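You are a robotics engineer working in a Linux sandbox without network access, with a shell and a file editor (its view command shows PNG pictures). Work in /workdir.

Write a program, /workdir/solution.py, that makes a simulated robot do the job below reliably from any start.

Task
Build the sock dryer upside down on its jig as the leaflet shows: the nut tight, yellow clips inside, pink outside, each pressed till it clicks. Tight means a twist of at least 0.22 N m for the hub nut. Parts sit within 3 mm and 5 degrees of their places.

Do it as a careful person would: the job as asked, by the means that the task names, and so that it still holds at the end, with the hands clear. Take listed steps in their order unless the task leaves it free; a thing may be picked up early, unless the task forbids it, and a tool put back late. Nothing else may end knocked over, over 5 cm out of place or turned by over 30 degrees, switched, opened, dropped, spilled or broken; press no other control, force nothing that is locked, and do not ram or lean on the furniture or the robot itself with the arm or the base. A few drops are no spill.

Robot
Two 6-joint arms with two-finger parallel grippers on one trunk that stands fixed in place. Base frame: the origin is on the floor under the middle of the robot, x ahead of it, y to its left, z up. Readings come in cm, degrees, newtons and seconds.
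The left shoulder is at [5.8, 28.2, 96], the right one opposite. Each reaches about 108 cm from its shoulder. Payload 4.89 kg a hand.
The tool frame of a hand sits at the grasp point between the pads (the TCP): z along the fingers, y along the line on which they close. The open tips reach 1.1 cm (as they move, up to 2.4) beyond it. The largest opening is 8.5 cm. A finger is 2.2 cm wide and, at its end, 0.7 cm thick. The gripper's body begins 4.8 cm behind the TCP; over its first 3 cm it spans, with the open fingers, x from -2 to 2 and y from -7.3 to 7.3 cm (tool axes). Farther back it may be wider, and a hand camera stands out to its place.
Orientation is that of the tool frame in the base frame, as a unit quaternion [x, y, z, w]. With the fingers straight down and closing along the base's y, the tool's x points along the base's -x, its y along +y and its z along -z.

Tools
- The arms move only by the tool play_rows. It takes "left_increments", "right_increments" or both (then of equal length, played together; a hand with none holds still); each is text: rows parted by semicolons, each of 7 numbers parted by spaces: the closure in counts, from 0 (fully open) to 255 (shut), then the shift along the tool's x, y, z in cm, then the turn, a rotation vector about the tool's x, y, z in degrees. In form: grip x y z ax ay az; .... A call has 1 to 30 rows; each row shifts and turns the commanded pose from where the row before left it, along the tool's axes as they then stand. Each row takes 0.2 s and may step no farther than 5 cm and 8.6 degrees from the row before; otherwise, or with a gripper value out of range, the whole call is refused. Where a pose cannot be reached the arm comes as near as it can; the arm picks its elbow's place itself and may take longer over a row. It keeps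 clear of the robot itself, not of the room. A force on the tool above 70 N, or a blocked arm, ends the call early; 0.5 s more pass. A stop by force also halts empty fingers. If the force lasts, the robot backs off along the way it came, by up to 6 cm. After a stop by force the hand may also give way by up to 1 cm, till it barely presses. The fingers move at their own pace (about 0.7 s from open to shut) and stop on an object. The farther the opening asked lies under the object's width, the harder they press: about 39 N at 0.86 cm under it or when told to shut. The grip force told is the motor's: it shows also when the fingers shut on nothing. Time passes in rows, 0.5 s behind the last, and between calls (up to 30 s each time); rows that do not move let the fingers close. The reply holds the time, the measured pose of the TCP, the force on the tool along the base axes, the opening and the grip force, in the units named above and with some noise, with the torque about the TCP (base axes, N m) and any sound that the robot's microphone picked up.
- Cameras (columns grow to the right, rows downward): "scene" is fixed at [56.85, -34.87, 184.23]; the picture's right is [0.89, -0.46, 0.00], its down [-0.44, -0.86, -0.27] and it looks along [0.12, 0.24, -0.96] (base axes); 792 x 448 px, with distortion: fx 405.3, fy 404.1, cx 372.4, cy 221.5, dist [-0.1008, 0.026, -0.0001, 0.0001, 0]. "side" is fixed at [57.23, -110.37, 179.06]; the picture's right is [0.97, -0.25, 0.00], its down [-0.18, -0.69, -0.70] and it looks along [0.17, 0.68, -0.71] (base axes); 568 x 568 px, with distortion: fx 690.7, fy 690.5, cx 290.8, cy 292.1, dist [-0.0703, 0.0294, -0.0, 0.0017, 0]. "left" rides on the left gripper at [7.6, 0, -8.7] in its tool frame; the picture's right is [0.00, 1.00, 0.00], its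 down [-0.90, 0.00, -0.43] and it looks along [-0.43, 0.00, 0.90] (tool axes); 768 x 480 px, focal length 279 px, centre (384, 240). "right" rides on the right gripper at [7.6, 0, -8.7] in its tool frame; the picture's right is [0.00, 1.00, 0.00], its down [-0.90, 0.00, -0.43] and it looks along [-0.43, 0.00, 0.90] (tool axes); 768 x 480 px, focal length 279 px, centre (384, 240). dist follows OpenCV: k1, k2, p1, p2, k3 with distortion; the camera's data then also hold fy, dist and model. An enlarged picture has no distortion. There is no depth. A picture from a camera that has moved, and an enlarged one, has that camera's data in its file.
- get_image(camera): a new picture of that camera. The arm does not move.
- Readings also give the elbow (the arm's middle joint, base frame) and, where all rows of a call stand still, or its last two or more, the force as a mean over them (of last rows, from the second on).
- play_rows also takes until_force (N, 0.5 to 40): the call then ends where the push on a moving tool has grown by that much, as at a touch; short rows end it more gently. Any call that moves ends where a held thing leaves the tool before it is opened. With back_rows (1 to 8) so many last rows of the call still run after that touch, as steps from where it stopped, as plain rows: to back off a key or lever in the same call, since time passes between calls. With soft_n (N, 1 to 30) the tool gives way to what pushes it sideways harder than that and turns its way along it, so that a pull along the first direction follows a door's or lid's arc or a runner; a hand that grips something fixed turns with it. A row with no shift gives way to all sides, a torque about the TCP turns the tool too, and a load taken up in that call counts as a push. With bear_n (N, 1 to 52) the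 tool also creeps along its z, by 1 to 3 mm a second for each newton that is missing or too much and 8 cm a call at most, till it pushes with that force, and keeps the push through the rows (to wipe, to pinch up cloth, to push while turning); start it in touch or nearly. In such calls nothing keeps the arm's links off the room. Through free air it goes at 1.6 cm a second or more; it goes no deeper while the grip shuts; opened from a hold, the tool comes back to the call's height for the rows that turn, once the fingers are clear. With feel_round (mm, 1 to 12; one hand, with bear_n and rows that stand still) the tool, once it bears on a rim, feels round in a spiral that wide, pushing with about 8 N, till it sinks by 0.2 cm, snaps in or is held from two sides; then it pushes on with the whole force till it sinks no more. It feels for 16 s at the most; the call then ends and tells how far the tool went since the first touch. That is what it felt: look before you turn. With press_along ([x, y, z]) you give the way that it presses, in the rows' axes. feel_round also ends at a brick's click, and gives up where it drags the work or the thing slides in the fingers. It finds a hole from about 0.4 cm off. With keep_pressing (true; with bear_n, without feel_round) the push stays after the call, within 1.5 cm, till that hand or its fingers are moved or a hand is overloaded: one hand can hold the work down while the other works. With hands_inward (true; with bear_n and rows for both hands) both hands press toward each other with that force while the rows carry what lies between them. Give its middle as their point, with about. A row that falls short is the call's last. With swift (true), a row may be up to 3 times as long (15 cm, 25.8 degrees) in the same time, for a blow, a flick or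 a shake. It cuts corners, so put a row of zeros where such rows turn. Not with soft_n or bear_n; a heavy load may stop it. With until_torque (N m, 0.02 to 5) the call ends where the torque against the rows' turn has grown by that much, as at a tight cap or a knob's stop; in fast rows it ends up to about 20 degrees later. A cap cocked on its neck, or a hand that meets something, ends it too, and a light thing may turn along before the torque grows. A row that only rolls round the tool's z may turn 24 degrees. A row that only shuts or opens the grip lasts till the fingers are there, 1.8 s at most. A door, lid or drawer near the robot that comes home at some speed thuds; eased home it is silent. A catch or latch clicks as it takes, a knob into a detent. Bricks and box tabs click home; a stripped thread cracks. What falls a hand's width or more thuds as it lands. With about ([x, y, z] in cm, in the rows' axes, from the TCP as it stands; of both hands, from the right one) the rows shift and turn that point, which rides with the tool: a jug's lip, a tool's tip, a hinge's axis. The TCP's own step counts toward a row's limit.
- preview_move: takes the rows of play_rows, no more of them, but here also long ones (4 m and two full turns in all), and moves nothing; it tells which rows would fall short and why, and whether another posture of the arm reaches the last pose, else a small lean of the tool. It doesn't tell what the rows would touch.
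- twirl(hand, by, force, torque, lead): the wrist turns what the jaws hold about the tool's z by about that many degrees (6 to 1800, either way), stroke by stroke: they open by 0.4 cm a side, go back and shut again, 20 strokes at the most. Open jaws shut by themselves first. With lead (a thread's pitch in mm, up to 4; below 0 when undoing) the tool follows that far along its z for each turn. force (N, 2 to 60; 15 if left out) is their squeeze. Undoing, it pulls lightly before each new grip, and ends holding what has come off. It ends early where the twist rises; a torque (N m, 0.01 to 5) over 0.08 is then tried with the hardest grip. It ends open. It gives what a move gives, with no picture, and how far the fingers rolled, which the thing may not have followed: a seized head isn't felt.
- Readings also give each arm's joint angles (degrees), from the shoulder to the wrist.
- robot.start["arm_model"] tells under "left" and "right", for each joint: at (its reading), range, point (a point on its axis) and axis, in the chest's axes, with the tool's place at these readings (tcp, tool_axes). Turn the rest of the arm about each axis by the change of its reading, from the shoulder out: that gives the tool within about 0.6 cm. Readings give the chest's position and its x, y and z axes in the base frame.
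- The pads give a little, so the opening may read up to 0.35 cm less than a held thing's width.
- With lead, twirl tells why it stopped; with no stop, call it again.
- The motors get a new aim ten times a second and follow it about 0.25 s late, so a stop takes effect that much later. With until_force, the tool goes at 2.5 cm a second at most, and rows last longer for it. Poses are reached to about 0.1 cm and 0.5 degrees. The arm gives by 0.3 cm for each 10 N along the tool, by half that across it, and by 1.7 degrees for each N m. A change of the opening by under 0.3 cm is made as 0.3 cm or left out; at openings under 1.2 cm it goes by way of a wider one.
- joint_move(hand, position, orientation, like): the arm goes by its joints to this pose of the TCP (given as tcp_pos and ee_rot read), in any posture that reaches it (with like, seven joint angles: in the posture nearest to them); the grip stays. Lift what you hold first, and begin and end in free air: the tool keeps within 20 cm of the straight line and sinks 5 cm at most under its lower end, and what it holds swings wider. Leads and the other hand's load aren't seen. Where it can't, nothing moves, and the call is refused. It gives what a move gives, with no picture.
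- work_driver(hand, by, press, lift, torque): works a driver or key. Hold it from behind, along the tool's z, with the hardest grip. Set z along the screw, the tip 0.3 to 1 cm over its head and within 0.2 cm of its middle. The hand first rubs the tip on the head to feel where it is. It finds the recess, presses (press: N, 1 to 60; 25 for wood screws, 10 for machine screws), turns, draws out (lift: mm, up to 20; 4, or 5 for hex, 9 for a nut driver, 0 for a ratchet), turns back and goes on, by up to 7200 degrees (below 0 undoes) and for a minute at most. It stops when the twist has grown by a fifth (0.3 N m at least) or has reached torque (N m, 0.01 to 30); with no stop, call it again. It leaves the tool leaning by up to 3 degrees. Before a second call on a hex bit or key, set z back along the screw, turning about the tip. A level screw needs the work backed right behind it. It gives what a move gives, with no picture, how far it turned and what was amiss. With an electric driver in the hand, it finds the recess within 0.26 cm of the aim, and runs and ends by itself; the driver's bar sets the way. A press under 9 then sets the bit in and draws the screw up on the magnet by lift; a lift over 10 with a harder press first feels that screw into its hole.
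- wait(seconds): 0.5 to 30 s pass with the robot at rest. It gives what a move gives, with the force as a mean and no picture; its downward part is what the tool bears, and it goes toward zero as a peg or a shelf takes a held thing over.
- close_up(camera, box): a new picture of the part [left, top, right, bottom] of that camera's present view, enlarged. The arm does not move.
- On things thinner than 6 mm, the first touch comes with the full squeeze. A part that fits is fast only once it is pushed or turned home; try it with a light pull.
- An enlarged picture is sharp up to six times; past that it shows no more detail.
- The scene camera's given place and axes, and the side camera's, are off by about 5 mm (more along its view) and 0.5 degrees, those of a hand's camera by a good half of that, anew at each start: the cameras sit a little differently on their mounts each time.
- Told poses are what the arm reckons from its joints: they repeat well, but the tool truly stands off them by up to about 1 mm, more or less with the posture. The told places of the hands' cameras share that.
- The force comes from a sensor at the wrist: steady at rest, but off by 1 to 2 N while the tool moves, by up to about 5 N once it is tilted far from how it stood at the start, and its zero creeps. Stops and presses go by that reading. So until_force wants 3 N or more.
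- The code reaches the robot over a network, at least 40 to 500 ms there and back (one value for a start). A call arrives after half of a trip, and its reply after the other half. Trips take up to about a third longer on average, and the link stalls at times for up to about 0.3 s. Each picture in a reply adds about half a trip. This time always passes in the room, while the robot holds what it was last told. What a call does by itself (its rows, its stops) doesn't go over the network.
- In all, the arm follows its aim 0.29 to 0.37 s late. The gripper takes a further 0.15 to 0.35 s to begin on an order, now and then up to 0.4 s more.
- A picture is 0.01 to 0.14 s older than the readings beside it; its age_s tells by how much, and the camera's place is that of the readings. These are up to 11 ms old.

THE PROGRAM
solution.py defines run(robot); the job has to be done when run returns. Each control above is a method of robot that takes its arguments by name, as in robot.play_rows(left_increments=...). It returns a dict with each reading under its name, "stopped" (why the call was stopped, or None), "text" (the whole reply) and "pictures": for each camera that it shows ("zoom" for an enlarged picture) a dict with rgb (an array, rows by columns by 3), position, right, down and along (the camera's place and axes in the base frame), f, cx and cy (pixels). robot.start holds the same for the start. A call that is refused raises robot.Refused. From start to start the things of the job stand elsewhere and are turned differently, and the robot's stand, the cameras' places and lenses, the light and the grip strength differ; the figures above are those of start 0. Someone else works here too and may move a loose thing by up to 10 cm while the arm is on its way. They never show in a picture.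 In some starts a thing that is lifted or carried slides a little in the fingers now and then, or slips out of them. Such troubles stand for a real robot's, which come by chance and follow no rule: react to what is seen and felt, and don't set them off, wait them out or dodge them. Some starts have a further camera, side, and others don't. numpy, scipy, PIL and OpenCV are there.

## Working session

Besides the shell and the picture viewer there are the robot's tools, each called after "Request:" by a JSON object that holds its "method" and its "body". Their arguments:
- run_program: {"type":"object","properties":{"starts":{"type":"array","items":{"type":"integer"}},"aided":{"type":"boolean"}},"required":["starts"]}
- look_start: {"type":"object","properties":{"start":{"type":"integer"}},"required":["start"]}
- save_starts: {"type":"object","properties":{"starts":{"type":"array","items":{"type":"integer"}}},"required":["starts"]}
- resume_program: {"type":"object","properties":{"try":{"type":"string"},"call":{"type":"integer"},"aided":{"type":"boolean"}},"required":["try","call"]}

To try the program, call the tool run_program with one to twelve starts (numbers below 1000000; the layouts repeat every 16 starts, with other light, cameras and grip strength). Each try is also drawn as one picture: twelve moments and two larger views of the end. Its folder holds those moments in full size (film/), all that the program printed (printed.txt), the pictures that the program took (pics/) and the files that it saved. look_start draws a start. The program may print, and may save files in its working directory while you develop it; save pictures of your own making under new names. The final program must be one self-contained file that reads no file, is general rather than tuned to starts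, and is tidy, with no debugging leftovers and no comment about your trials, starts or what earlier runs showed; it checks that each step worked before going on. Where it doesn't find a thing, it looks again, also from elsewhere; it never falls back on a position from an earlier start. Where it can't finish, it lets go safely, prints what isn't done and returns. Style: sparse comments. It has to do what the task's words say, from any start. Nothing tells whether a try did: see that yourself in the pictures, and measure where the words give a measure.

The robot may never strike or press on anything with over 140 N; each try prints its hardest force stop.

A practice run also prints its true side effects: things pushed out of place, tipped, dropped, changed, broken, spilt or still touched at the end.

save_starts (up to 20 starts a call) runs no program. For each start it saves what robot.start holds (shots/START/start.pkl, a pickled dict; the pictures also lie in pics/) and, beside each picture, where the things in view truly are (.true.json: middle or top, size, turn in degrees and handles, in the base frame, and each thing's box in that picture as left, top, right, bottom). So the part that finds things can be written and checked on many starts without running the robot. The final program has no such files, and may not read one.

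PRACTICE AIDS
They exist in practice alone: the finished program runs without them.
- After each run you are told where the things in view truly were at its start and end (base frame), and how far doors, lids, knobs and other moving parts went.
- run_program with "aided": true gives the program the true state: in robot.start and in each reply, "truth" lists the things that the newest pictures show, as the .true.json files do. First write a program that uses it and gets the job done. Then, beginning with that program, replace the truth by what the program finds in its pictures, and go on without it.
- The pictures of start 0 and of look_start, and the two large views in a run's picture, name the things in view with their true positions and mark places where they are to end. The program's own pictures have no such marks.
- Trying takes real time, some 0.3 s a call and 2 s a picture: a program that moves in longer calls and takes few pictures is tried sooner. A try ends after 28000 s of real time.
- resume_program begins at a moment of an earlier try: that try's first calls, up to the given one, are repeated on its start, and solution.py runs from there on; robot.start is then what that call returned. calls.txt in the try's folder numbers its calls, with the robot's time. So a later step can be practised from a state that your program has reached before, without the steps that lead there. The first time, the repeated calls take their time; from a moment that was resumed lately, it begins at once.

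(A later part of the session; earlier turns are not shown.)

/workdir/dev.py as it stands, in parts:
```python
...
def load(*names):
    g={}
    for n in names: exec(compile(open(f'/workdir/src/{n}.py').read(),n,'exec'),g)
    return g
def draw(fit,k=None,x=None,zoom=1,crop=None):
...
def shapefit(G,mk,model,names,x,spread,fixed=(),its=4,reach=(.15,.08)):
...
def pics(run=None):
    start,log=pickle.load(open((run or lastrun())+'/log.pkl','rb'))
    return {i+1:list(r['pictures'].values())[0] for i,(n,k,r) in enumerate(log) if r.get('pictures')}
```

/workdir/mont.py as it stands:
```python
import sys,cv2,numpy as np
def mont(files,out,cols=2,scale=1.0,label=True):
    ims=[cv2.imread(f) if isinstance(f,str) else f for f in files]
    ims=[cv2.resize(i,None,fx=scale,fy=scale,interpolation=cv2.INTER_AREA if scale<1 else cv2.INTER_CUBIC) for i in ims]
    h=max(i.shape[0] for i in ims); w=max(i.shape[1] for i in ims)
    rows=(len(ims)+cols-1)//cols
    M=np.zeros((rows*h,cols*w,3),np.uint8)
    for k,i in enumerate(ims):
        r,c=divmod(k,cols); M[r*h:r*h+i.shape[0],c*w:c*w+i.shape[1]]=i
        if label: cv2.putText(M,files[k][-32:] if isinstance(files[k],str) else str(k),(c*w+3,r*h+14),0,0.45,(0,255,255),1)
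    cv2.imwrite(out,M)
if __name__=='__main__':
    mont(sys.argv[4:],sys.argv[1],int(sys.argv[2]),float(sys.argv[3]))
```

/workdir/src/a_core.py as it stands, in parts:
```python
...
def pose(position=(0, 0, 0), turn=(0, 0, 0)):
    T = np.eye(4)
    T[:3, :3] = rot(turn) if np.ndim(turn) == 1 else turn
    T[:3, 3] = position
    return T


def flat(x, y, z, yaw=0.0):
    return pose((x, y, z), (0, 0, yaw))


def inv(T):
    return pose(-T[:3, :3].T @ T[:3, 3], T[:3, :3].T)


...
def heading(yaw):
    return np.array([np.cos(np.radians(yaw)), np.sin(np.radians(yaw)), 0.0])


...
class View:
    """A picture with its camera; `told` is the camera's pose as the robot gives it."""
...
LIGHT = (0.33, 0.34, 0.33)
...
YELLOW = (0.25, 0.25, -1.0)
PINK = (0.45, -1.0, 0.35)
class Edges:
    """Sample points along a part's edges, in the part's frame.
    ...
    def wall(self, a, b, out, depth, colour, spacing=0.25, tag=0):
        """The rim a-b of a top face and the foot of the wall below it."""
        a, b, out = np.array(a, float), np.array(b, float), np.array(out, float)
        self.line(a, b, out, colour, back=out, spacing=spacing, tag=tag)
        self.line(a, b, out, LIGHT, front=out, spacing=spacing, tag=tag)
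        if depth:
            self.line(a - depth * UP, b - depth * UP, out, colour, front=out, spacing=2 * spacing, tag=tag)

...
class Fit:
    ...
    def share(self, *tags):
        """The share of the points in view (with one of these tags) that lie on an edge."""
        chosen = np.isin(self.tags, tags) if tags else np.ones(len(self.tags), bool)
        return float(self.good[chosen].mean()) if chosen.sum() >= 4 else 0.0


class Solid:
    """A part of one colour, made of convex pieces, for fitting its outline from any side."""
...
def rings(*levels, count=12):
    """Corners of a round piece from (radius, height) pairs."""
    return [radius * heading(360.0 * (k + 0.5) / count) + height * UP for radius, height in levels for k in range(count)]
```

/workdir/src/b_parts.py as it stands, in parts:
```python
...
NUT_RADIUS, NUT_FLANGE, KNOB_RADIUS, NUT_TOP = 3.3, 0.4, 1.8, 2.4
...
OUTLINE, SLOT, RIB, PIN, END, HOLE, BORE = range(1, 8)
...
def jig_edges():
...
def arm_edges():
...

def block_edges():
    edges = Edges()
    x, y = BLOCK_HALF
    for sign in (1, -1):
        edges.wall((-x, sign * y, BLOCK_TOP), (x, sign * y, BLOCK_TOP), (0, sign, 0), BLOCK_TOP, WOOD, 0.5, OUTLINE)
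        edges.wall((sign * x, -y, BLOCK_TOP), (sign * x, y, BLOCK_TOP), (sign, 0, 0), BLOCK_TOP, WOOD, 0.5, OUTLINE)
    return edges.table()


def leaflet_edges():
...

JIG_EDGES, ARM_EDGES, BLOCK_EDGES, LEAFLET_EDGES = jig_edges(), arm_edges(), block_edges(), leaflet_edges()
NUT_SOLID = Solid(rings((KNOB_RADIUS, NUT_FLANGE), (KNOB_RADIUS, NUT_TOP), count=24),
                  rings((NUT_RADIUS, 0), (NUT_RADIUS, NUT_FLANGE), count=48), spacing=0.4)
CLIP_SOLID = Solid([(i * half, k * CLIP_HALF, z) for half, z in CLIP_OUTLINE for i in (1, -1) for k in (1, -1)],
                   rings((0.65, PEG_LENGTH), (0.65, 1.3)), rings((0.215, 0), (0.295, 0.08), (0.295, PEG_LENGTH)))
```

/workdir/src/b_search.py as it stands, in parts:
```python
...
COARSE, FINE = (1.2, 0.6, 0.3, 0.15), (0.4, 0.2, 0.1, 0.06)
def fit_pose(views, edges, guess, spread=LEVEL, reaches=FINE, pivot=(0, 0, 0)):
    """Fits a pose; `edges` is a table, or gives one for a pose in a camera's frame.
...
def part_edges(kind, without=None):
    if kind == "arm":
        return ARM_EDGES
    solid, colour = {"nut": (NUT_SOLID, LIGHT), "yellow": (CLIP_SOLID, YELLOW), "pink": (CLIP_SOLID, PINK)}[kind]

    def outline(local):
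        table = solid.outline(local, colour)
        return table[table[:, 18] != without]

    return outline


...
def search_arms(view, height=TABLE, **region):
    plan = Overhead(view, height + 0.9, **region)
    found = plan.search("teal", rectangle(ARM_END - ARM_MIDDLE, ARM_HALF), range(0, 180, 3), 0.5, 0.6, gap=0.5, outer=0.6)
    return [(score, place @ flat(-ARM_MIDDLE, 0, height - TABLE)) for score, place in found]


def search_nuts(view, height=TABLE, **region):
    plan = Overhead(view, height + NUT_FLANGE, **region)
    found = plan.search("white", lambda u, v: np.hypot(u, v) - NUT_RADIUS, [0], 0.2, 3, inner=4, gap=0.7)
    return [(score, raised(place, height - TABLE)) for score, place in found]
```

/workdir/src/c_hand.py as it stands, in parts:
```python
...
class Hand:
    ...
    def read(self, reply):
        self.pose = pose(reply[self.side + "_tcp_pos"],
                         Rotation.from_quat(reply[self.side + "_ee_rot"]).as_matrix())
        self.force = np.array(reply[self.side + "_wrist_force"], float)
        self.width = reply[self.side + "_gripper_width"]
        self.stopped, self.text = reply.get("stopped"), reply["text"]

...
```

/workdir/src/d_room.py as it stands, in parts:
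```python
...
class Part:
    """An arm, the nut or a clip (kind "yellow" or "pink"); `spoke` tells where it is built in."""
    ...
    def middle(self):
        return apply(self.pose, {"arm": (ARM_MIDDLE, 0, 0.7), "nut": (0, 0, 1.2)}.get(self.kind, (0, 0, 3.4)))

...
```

```bash
cd /workdir && python3 - <<'F'
from dev import *
from mont import mont
P=pics('runs/012_start3'); ks=list(P); print(ks[-8:])
Q=pics('runs/012_start0'); kq=list(Q); print(kq[-12:])
R=pics('runs/016_start0')
ims=[P[ks[-2]],Q[kq[-5]],Q[kq[-3]],Q[kq[-2]],Q[kq[-1]],R[60]]
mont([np.ascontiguousarray(p['rgb'][...,::-1]) for p in ims],'v/a.png',3,.7,label=False)
F
tail -12 runs/012_start3/log.txt | cut -c1-200; cat pl.py
```

```text
[290, 292, 294, 296, 298, 300, 302, 304]
[155, 157, 159, 161, 164, 167, 173, 175, 178, 181, 183, 184]
  listed pink [ 85.051 -30.305  78.   ] 89.758 2.0
  listed yellow [90.795 33.183 78.   ] 89.673 1.807
  listed yellow [85.132 22.215 78.   ] 89.673 1.798
  listed yellow [90.764 27.683 78.   ] 89.673 1.788
  listed yellow [85.164 27.715 78.   ] 89.673 1.771
  listed yellow [90.732 22.183 78.   ] 89.673 1.755
  listed yellow [85.195 33.214 78.   ] 89.673 1.751
  listed arm [120.974 -60.335  74.7  ] 94.984 1.414
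   #303 play_ l t 686.9 [96.94, 15.19, 89.72] F [-0.2, -0.5, -0.2] M [0.03, -0.07, 0.02] w 2.35 0.0  
   #304 close_up left
locate nut [(array([101.297,  13.598]), -0.03487084379570519, [0.0, 0.54, 0.0, 0.0, 0.0])]
TROUBLE the nut isn't where it was
from dev import *
G=load('a_core','b_parts','b_search','c_hand','d_room','e_world');globals().update(G)
import json,time
HUB=[(78,-9),(83,1),(78,-14),(83,-4),(78,1),(83,-9),(78,1),(78,1),(83,-4),(83,-14),(83,-9),(78,-4),(78,1),(78,-4),(78,-9),(83,-4)]
LF=[(22.9,-4.5,9),(26,-1.6,-4.5),(26.8,-.1,-7),(25.6,-5,2.5),(23,-.6,11),(22.4,12.6,1),(24.1,-2.8,0),(25.6,-.8,-4),(24.8,-3.3,4.5),(17,-1,12),(17.4,-6.1,0),(18.9,-.5,-3),(26,-8.1,6),(21.7,10.4,1),(25.1,-7.4,-11),(22.6,-8.7,-5)]
def world(s):
    W=World();W.jig=flat(HUB[s][0]+.2,HUB[s][1],74);W.leaflet=W.jig@flat(*LF[s][:2],0,LF[s][2])
    W.blocks=[W.jig@flat(4.6,y,0,90) for y in(31.5,-31.5)]
    W.parts=[Part('yellow' if k<6 else 'pink',h) for k,h in enumerate(W.holes())]
    for x in json.load(open(f'shots/{s}/pics/000_scene.true.json'))['things']:
        if 'arm' in x['name']: W.parts.append(Part('arm',flat(*x['centre'][:2],74,x['yaw'])@flat(-6.5,0,0)))
        if 'nut' in x['name']: W.parts.append(Part('nut',flat(*x['centre'][:2],74)))
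    return W
def desc(g): 
    z=g[:3,2];return 'x%.0f c%.0f t%.0f r%.0f'%(g[0,3],np.degrees(np.arctan2(-g[1,0],-g[0,0])),np.degrees(np.arcsin(-g[2,0])),np.degrees(np.arcsin(g[2,1])))
if __name__=='__main__':
  for s in range(16):
    W=world(s);t0=time.time();o=[]
    for k in range(6):
        part=min(W.loose('arm'),key=lambda p:p.middle()[0]);side='left' if part.middle()[1]>0 else 'right'
        goals=[(T,sp) for sp in SPOKES if sp not in W.built('arm') for T in W.seats('arm',W.jig,sp)]
        c,g,goal=best_grip(W.room(part),side,part,goals)
        if g is None: o.append('ARM FAIL %s'%part.middle());goal=goals[0]
        elif c>4.5 or abs(g[2,1])>.01: o.append('arm %s %.1f %s'%(part.middle()[:2].round(),c,desc(g)))
        part.pose,part.spoke=goal
    part=W.loose('nut')[0];side='left' if part.middle()[1]>0 else 'right'
    c,g,goal=best_grip(W.room(part),side,part,[(T,0) for T in W.seats('nut',W.jig,0)]);o.append('nut %.1f %s'%(c,g is not None and desc(g)));part.pose,part.spoke=W.seats('nut',W.jig,0)[0],0
    for kind in SOCKET_AT:
        l=[]
        for sp in ((-30,30,-90,90,-150,150) if kind=='yellow' else (30,-30,90,-90,150,-150)):
            goals=[(T,sp) for T in W.seats(kind,W.jig,sp)]
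            R=[(best_grip(W.room(p),side,p,goals),side,p) for p in W.loose(kind) for side in('left','right')]
            (c,g,goal),side,p=min(R,key=lambda r:r[0][0])
            if g is None: l.append('FAIL');goal=goals[0]
            else: l.append(side[0]+desc(g).split()[2])
            p.pose,p.spoke=goal
        o.append(' '.join(l))
    print(s,HUB[s],' | '.join(o),'%.1fs'%(time.time()-t0))
```

View /workdir/v/a.png

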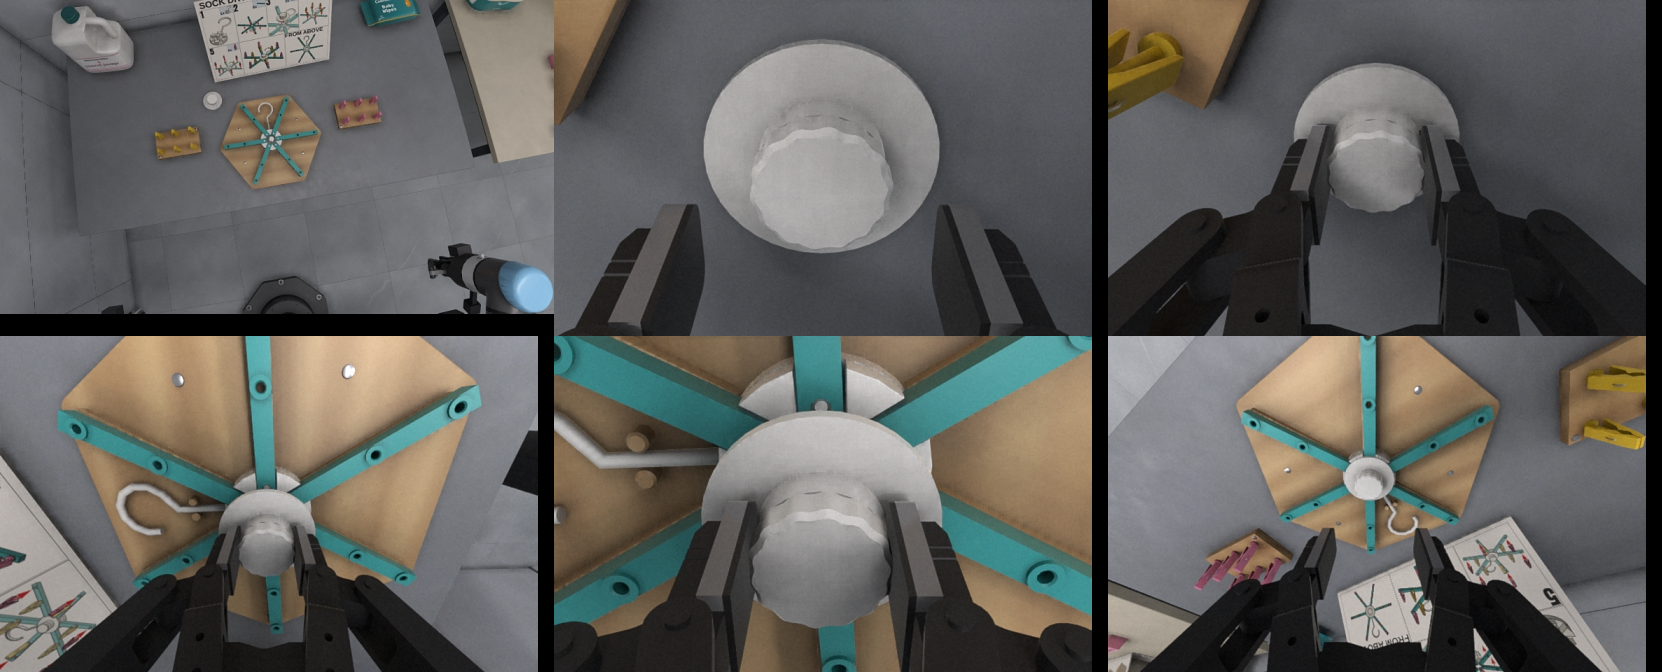

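```bash
cd /workdir && cp -r src src_bak1 && python3 - <<'F'
import re
def sub(path,a,b):
    s=open(path).read(); assert s.count(a)==1,(path,a,s.count(a)); open(path,'w').write(s.replace(a,b))
p='src/b_parts.py'
sub(p,'''def block_edges():''','''def nut_edges():
    edges = Edges()
    corners = rings((NUT_RADIUS, NUT_FLANGE), count=32)
    for k, corner in enumerate(corners):
        edges.wall(corners[k - 1], corner, heading(k * 360 / 32), NUT_FLANGE, LIGHT, spacing=0.3, tag=OUTLINE)
    return edges.table()


def block_edges():''')
sub(p,'''JIG_EDGES, ARM_EDGES, BLOCK_EDGES, LEAFLET_EDGES = jig_edges(), arm_edges(), block_edges(), leaflet_edges()
NUT_SOLID = Solid(rings((KNOB_RADIUS, NUT_FLANGE), (KNOB_RADIUS, NUT_TOP), count=24),
                  rings((NUT_RADIUS, 0), (NUT_RADIUS, NUT_FLANGE), count=48), spacing=0.4)
''','''JIG_EDGES, ARM_EDGES, NUT_EDGES = jig_edges(), arm_edges(), nut_edges()
BLOCK_EDGES, LEAFLET_EDGES = block_edges(), leaflet_edges()
''')
p='src/b_search.py'
sub(p,'''    if kind == "arm":
        return ARM_EDGES
    solid, colour = {"nut": (NUT_SOLID, LIGHT), "yellow": (CLIP_SOLID, YELLOW), "pink": (CLIP_SOLID, PINK)}[kind]

    def outline(local):
        table = solid.outline(local, colour)
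''','''    if kind in ("arm", "nut"):
        return ARM_EDGES if kind == "arm" else NUT_EDGES

    def outline(local):
        table = CLIP_SOLID.outline(local, YELLOW if kind == "yellow" else PINK)
''')
sub(p,'0.5, 0.6, gap=0.5, outer=0.6)','0.5, 0.6, gap=0.5, outer=2.0)')
F
cat > tn.py <<'F'
from dev import *
from mont import mont
G=load('a_core','b_parts','b_search','c_hand','d_room','e_world');globals().update(G)
P=pics('runs/012_start3');Q=pics('runs/012_start0');R=pics('runs/016_start0')
ims=[]
for pic,g in((P[304],flat(101.3,13.6,74)),(Q[175],None),(R[60],flat(78.2,-9,76.8))):
    v=View(pic)
    if g is None: g=search_nuts(v,middle=(v.camera@[0,0,18,1])[:2],half=(14,14))[0][1]
    T,f=fit_pose([v],NUT_EDGES,g,reaches=COARSE[1:]+(.08,));print(T[:3,3],f.share());ims+=draw(f)
mont(ims,'v/a.png',3,.7,label=False)
import json
for s in range(36):
    st=pickle.load(open(f'shots/{s}/start.pkl','rb'));v=View(st['pictures']['scene'])
    tr=json.load(open(f'shots/{s}/pics/000_scene.true.json'))['things']
    def near(k,p): return any(k in x['name'] and np.hypot(*(p[:2]-x['centre'][:2]))<4 for x in tr)
    A=[];N=[]
    for sc,pl in search_arms(v):
        T,f=fit_pose([v],ARM_EDGES,pl,reaches=COARSE[1:]);m=Part('arm',T).middle();A.append((round(sc+f.share(OUTLINE,END),2),near('arm',m),m[:2].round()))
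    for sc,pl in search_nuts(v)[:12]:
        T,f=fit_pose([v],NUT_EDGES,pl,reaches=COARSE[:3]);N.append((round(2*f.share(),2),near('nut',T[:3,3]),T[:2,3].round(),round(sc,2)))
    print(s,'arms',sum(a[1] for a in A),min([a[0] for a in A if a[1]],default=0),[(a[0],*map(int,a[2])) for a in A if not a[1] and a[0]>1.1],'nut',[(a[0],a[3]) for a in N if a[1]],[(a[0],a[3],*map(int,a[2])) for a in N if not a[1] and a[0]>1.1])
F
python3 tn.py
```

```text
[100.82029632  13.64754647  73.99794482] 0.43478260869565216
[85.12107301 36.38365658 74.00287517] 0.3953488372093023
[78.159009   -8.98838855 76.8033937 ] 0.6666666666666666
0 arms 6 1.91 [(1.17, 116, -63)] nut [(2.0, 0.54)] []
1 arms 6 1.7 [(1.36, 120, -51)] nut [(2.0, 0.51)] [(1.11, 0.35, 122, 50)]
2 arms 5 1.73 [] nut [(2.0, 0.43)] [(1.15, 0.48, 78, -15), (1.12, 0.32, 117, 33)]
3 arms 6 1.85 [(1.16, 122, -59)] nut [(2.0, 0.5)] []
4 arms 6 1.1 [] nut [(1.91, 0.49)] []
5 arms 6 1.08 [(1.15, 121, -63)] nut [(2.0, 0.48)] []
6 arms 6 1.91 [(1.13, 115, -55)] nut [(2.0, 0.52)] []
7 arms 6 1.26 [(1.11, 115, -54)] nut [(2.0, 0.52)] [(1.12, 0.4, 117, 48)]
8 arms 6 1.87 [] nut [(2.0, 0.55)] [(1.15, 0.34, 121, 43)]
9 arms 6 1.54 [] nut [(2.0, 0.48)] []
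10 arms 5 1.57 [] nut [(2.0, 0.47)] []
11 arms 4 1.29 [] nut [(2.0, 0.49)] [(1.25, 0.32, 118, 43)]
12 arms 6 1.13 [(1.17, 115, -53)] nut [(2.0, 0.53)] []
13 arms 6 1.82 [(1.24, 118, -59)] nut [(1.94, 0.47)] []
14 arms 6 1.93 [(1.29, 116, -64)] nut [(2.0, 0.53)] []
15 arms 5 1.8 [(1.19, 119, -59)] nut [(1.91, 0.51)] []
16 arms 6 1.67 [(1.31, 115, -65)] nut [(2.0, 0.53)] [(1.17, 0.35, 117, 37), (1.33, 0.35, 123, -62), (1.33, 0.28, 48, 76)]
17 arms 6 1.8 [] nut [(2.0, 0.46)] [(1.17, 0.33, 122, 48)]
18 arms 6 1.74 [] nut [(2.0, 0.5)] [(1.26, 0.34, 118, 34)]
19 arms 6 1.93 [] nut [(2.0, 0.52)] [(1.17, 0.44, 43, 58)]
20 arms 6 1.88 [(1.16, 67, -33)] nut [(2.0, 0.53)] []
21 arms 6 1.58 [(1.18, 121, -64)] nut [(2.0, 0.47)] [(1.15, 0.33, 122, 39)]
22 arms 5 1.93 [(1.19, 115, -54)] nut [(2.0, 0.48)] []
23 arms 6 1.66 [(1.2, 118, -55)] nut [(1.87, 0.47)] []
24 arms 6 1.76 [(1.37, 120, -60)] nut [(2.0, 0.5)] [(1.11, 0.33, 122, 43)]
25 arms 6 1.9 [] nut [(2.0, 0.46)] [(1.13, 0.44, 84, -14)]
26 arms 6 0.68 [(1.27, 121, -64)] nut [(2.0, 0.57)] []
27 arms 5 1.11 [] nut [(1.94, 0.5)] []
28 arms 6 1.74 [(1.13, 116, -54)] nut [(2.0, 0.51)] []
29 arms 7 0.93 [] nut [(1.89, 0.51)] []
30 arms 6 1.42 [(1.11, 115, -64)] nut [(2.0, 0.51)] []
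31 arms 6 1.92 [] nut [(2.0, 0.46)] [(1.15, 0.46, 84, -5)]
32 arms 6 1.03 [(1.17, 115, -64)] nut [(1.9, 0.52)] [(1.28, 0.43, 117, 38)]
33 arms 6 1.78 [(1.21, 122, -54)] nut [(2.0, 0.53)] []
34 arms 6 1.75 [(1.17, 115, -66)] nut [(2.0, 0.46)] [(1.75, 0.37, 123, -64)]
35 arms 6 1.8 [(1.23, 122, -60)] nut [(2.0, 0.49)] []
```

View /workdir/v/a.png

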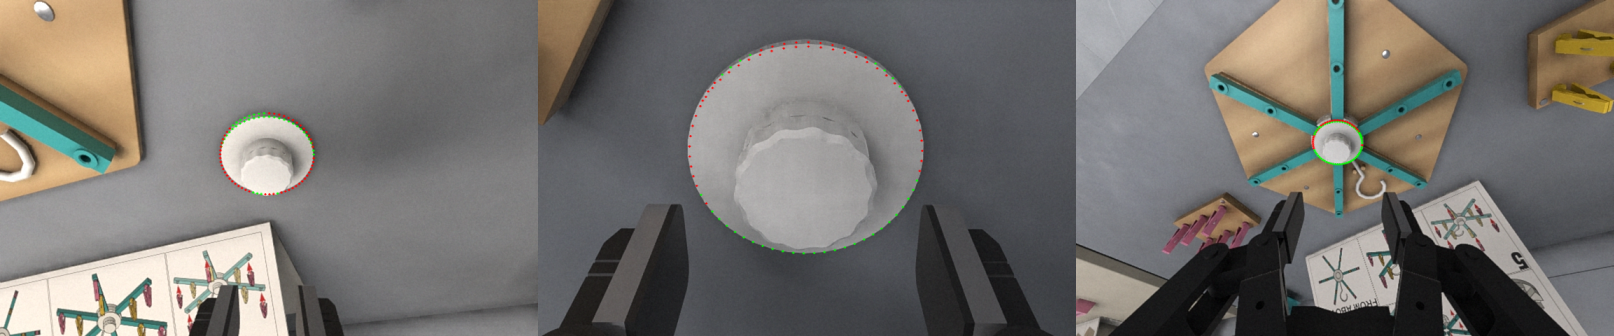

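```bash
cd /workdir && grep -n "nut" runs/012_start0/log.txt | tail -12 | cut -c1-200; cat > tn.py <<'F'
from dev import *
from mont import mont
G=load('a_core','b_parts','b_search','c_hand','d_room','e_world');globals().update(G)
Q=pics('runs/012_start0');d=pickle.load(open('runs/012_start0/state_184.pkl','rb'));C=d['hands'][0]['correction']
def model(r,h):
    e=Edges();c=rings((r,h),count=48)
    for k in range(48): e.wall(c[k-1],c[k],heading(k*7.5),h,LIGHT,spacing=.3)
    return e.table()
ims=[]
for ks in ((173,175),(159,161)):
    vs=[View(Q[k],C) for k in ks]
    g=search_nuts(vs[0],middle=(vs[0].camera@[0,0,18,1])[:2],half=(14,14))[0][1]
    g,_=fit_pose(vs[:1],model(3.38,.4),g,reaches=COARSE[1:])
    mk=lambda E:[(v,E,lambda x,v=v:inv(v.camera)@g@pose(x)) for v in vs]
    x,n,f=shapefit(G,mk,model,dict(r=3.38,h=.4),[0,0,0],[1,1,.01]);print(g[:3,3],x,n,f.share());ims+=draw(f)
mont(ims,'v/a.png',2,.8,label=False)
F
python3 tn.py
```

```text
300:  listed nut [108.289  25.211  75.2  ] -0.016 2.0
316:locate nut [(array([107.95,  24.77]), 1.0426070157404677, [0.0, 0.85, 0.0, 0.0, 0.0])]
317:plan nut 7.675 left (array([-0.812,  0.218,  3.076]), array([-0.837,  0.224, -0.5  ]), array([ 0.483, -0.129, -0.866]), array([85.055, 36.527, 74.01 ]), None)
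320:measure nut [-0.007  0.02   0.026 -0.007  0.004  0.535] 0.748 103 T:est-true [-0.16 -0.01  0.03] yaw 13.6 tilt 0.0/0
324:measure nut [-0.006  0.043 -0.005 -0.003  0.01   0.542] 0.659 88 T:est-true [-0.16  0.03  0.03] yaw 14.1 tilt 0.0/0
328:held nut [ 0.043 -0.053 -0.048  0.116  0.535  0.   ] 0.886 70 T:est-true [-0.13 -0.03 -0.04] yaw 14.1 tilt 0.6/0
336:locate nut [(array([84.983, 36.36 ]), 1.1900468880605983, [0.0, 1.0, 0.0, 0.0, 0.0])]
337:plan nut 4.198 left (array([0.   , 0.   , 2.832]), array([-0.866, -0.5  ,  0.   ]), array([ 0.,  0., -1.]), array([78.136, -8.986, 76.804]), 0)
340:measure nut [-0.004  0.056  0.045  0.006 -0.011 -0.359] 0.867 90 T:est-true [-0.12  0.02  0.05] yaw -75.2 tilt 0.0/0
344:measure nut [ 0.005 -0.02   0.003  0.001  0.001  2.025] 0.731 67 T:est-true [-0.12 -0.    0.06] yaw -73.1 tilt 0.0/0
348:held nut [ 0.034 -0.016  0.009 -0.059  0.083 -0.   ] 0.741 58 T:est-true [-0.16 -0.01  0.06] yaw -73.1 tilt 0.1/0
352:held nut [-0.004 -0.     0.013 -0.128  0.21  -0.001] 0.707 116 T:est-true [-0.13  0.01  0.1 ] yaw -73.1 tilt 0.7/1
[84.9978417  36.35815642 73.99548548] [-0.04284896  0.03969678  0.00854826] {'r': 3.29, 'h': 0.518} 0.875
[107.98056438  24.7660292   73.99579078] [-0.00490426  0.01585754  0.01386903] {'r': 3.312, 'h': 0.398} 0.8138686131386861
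```

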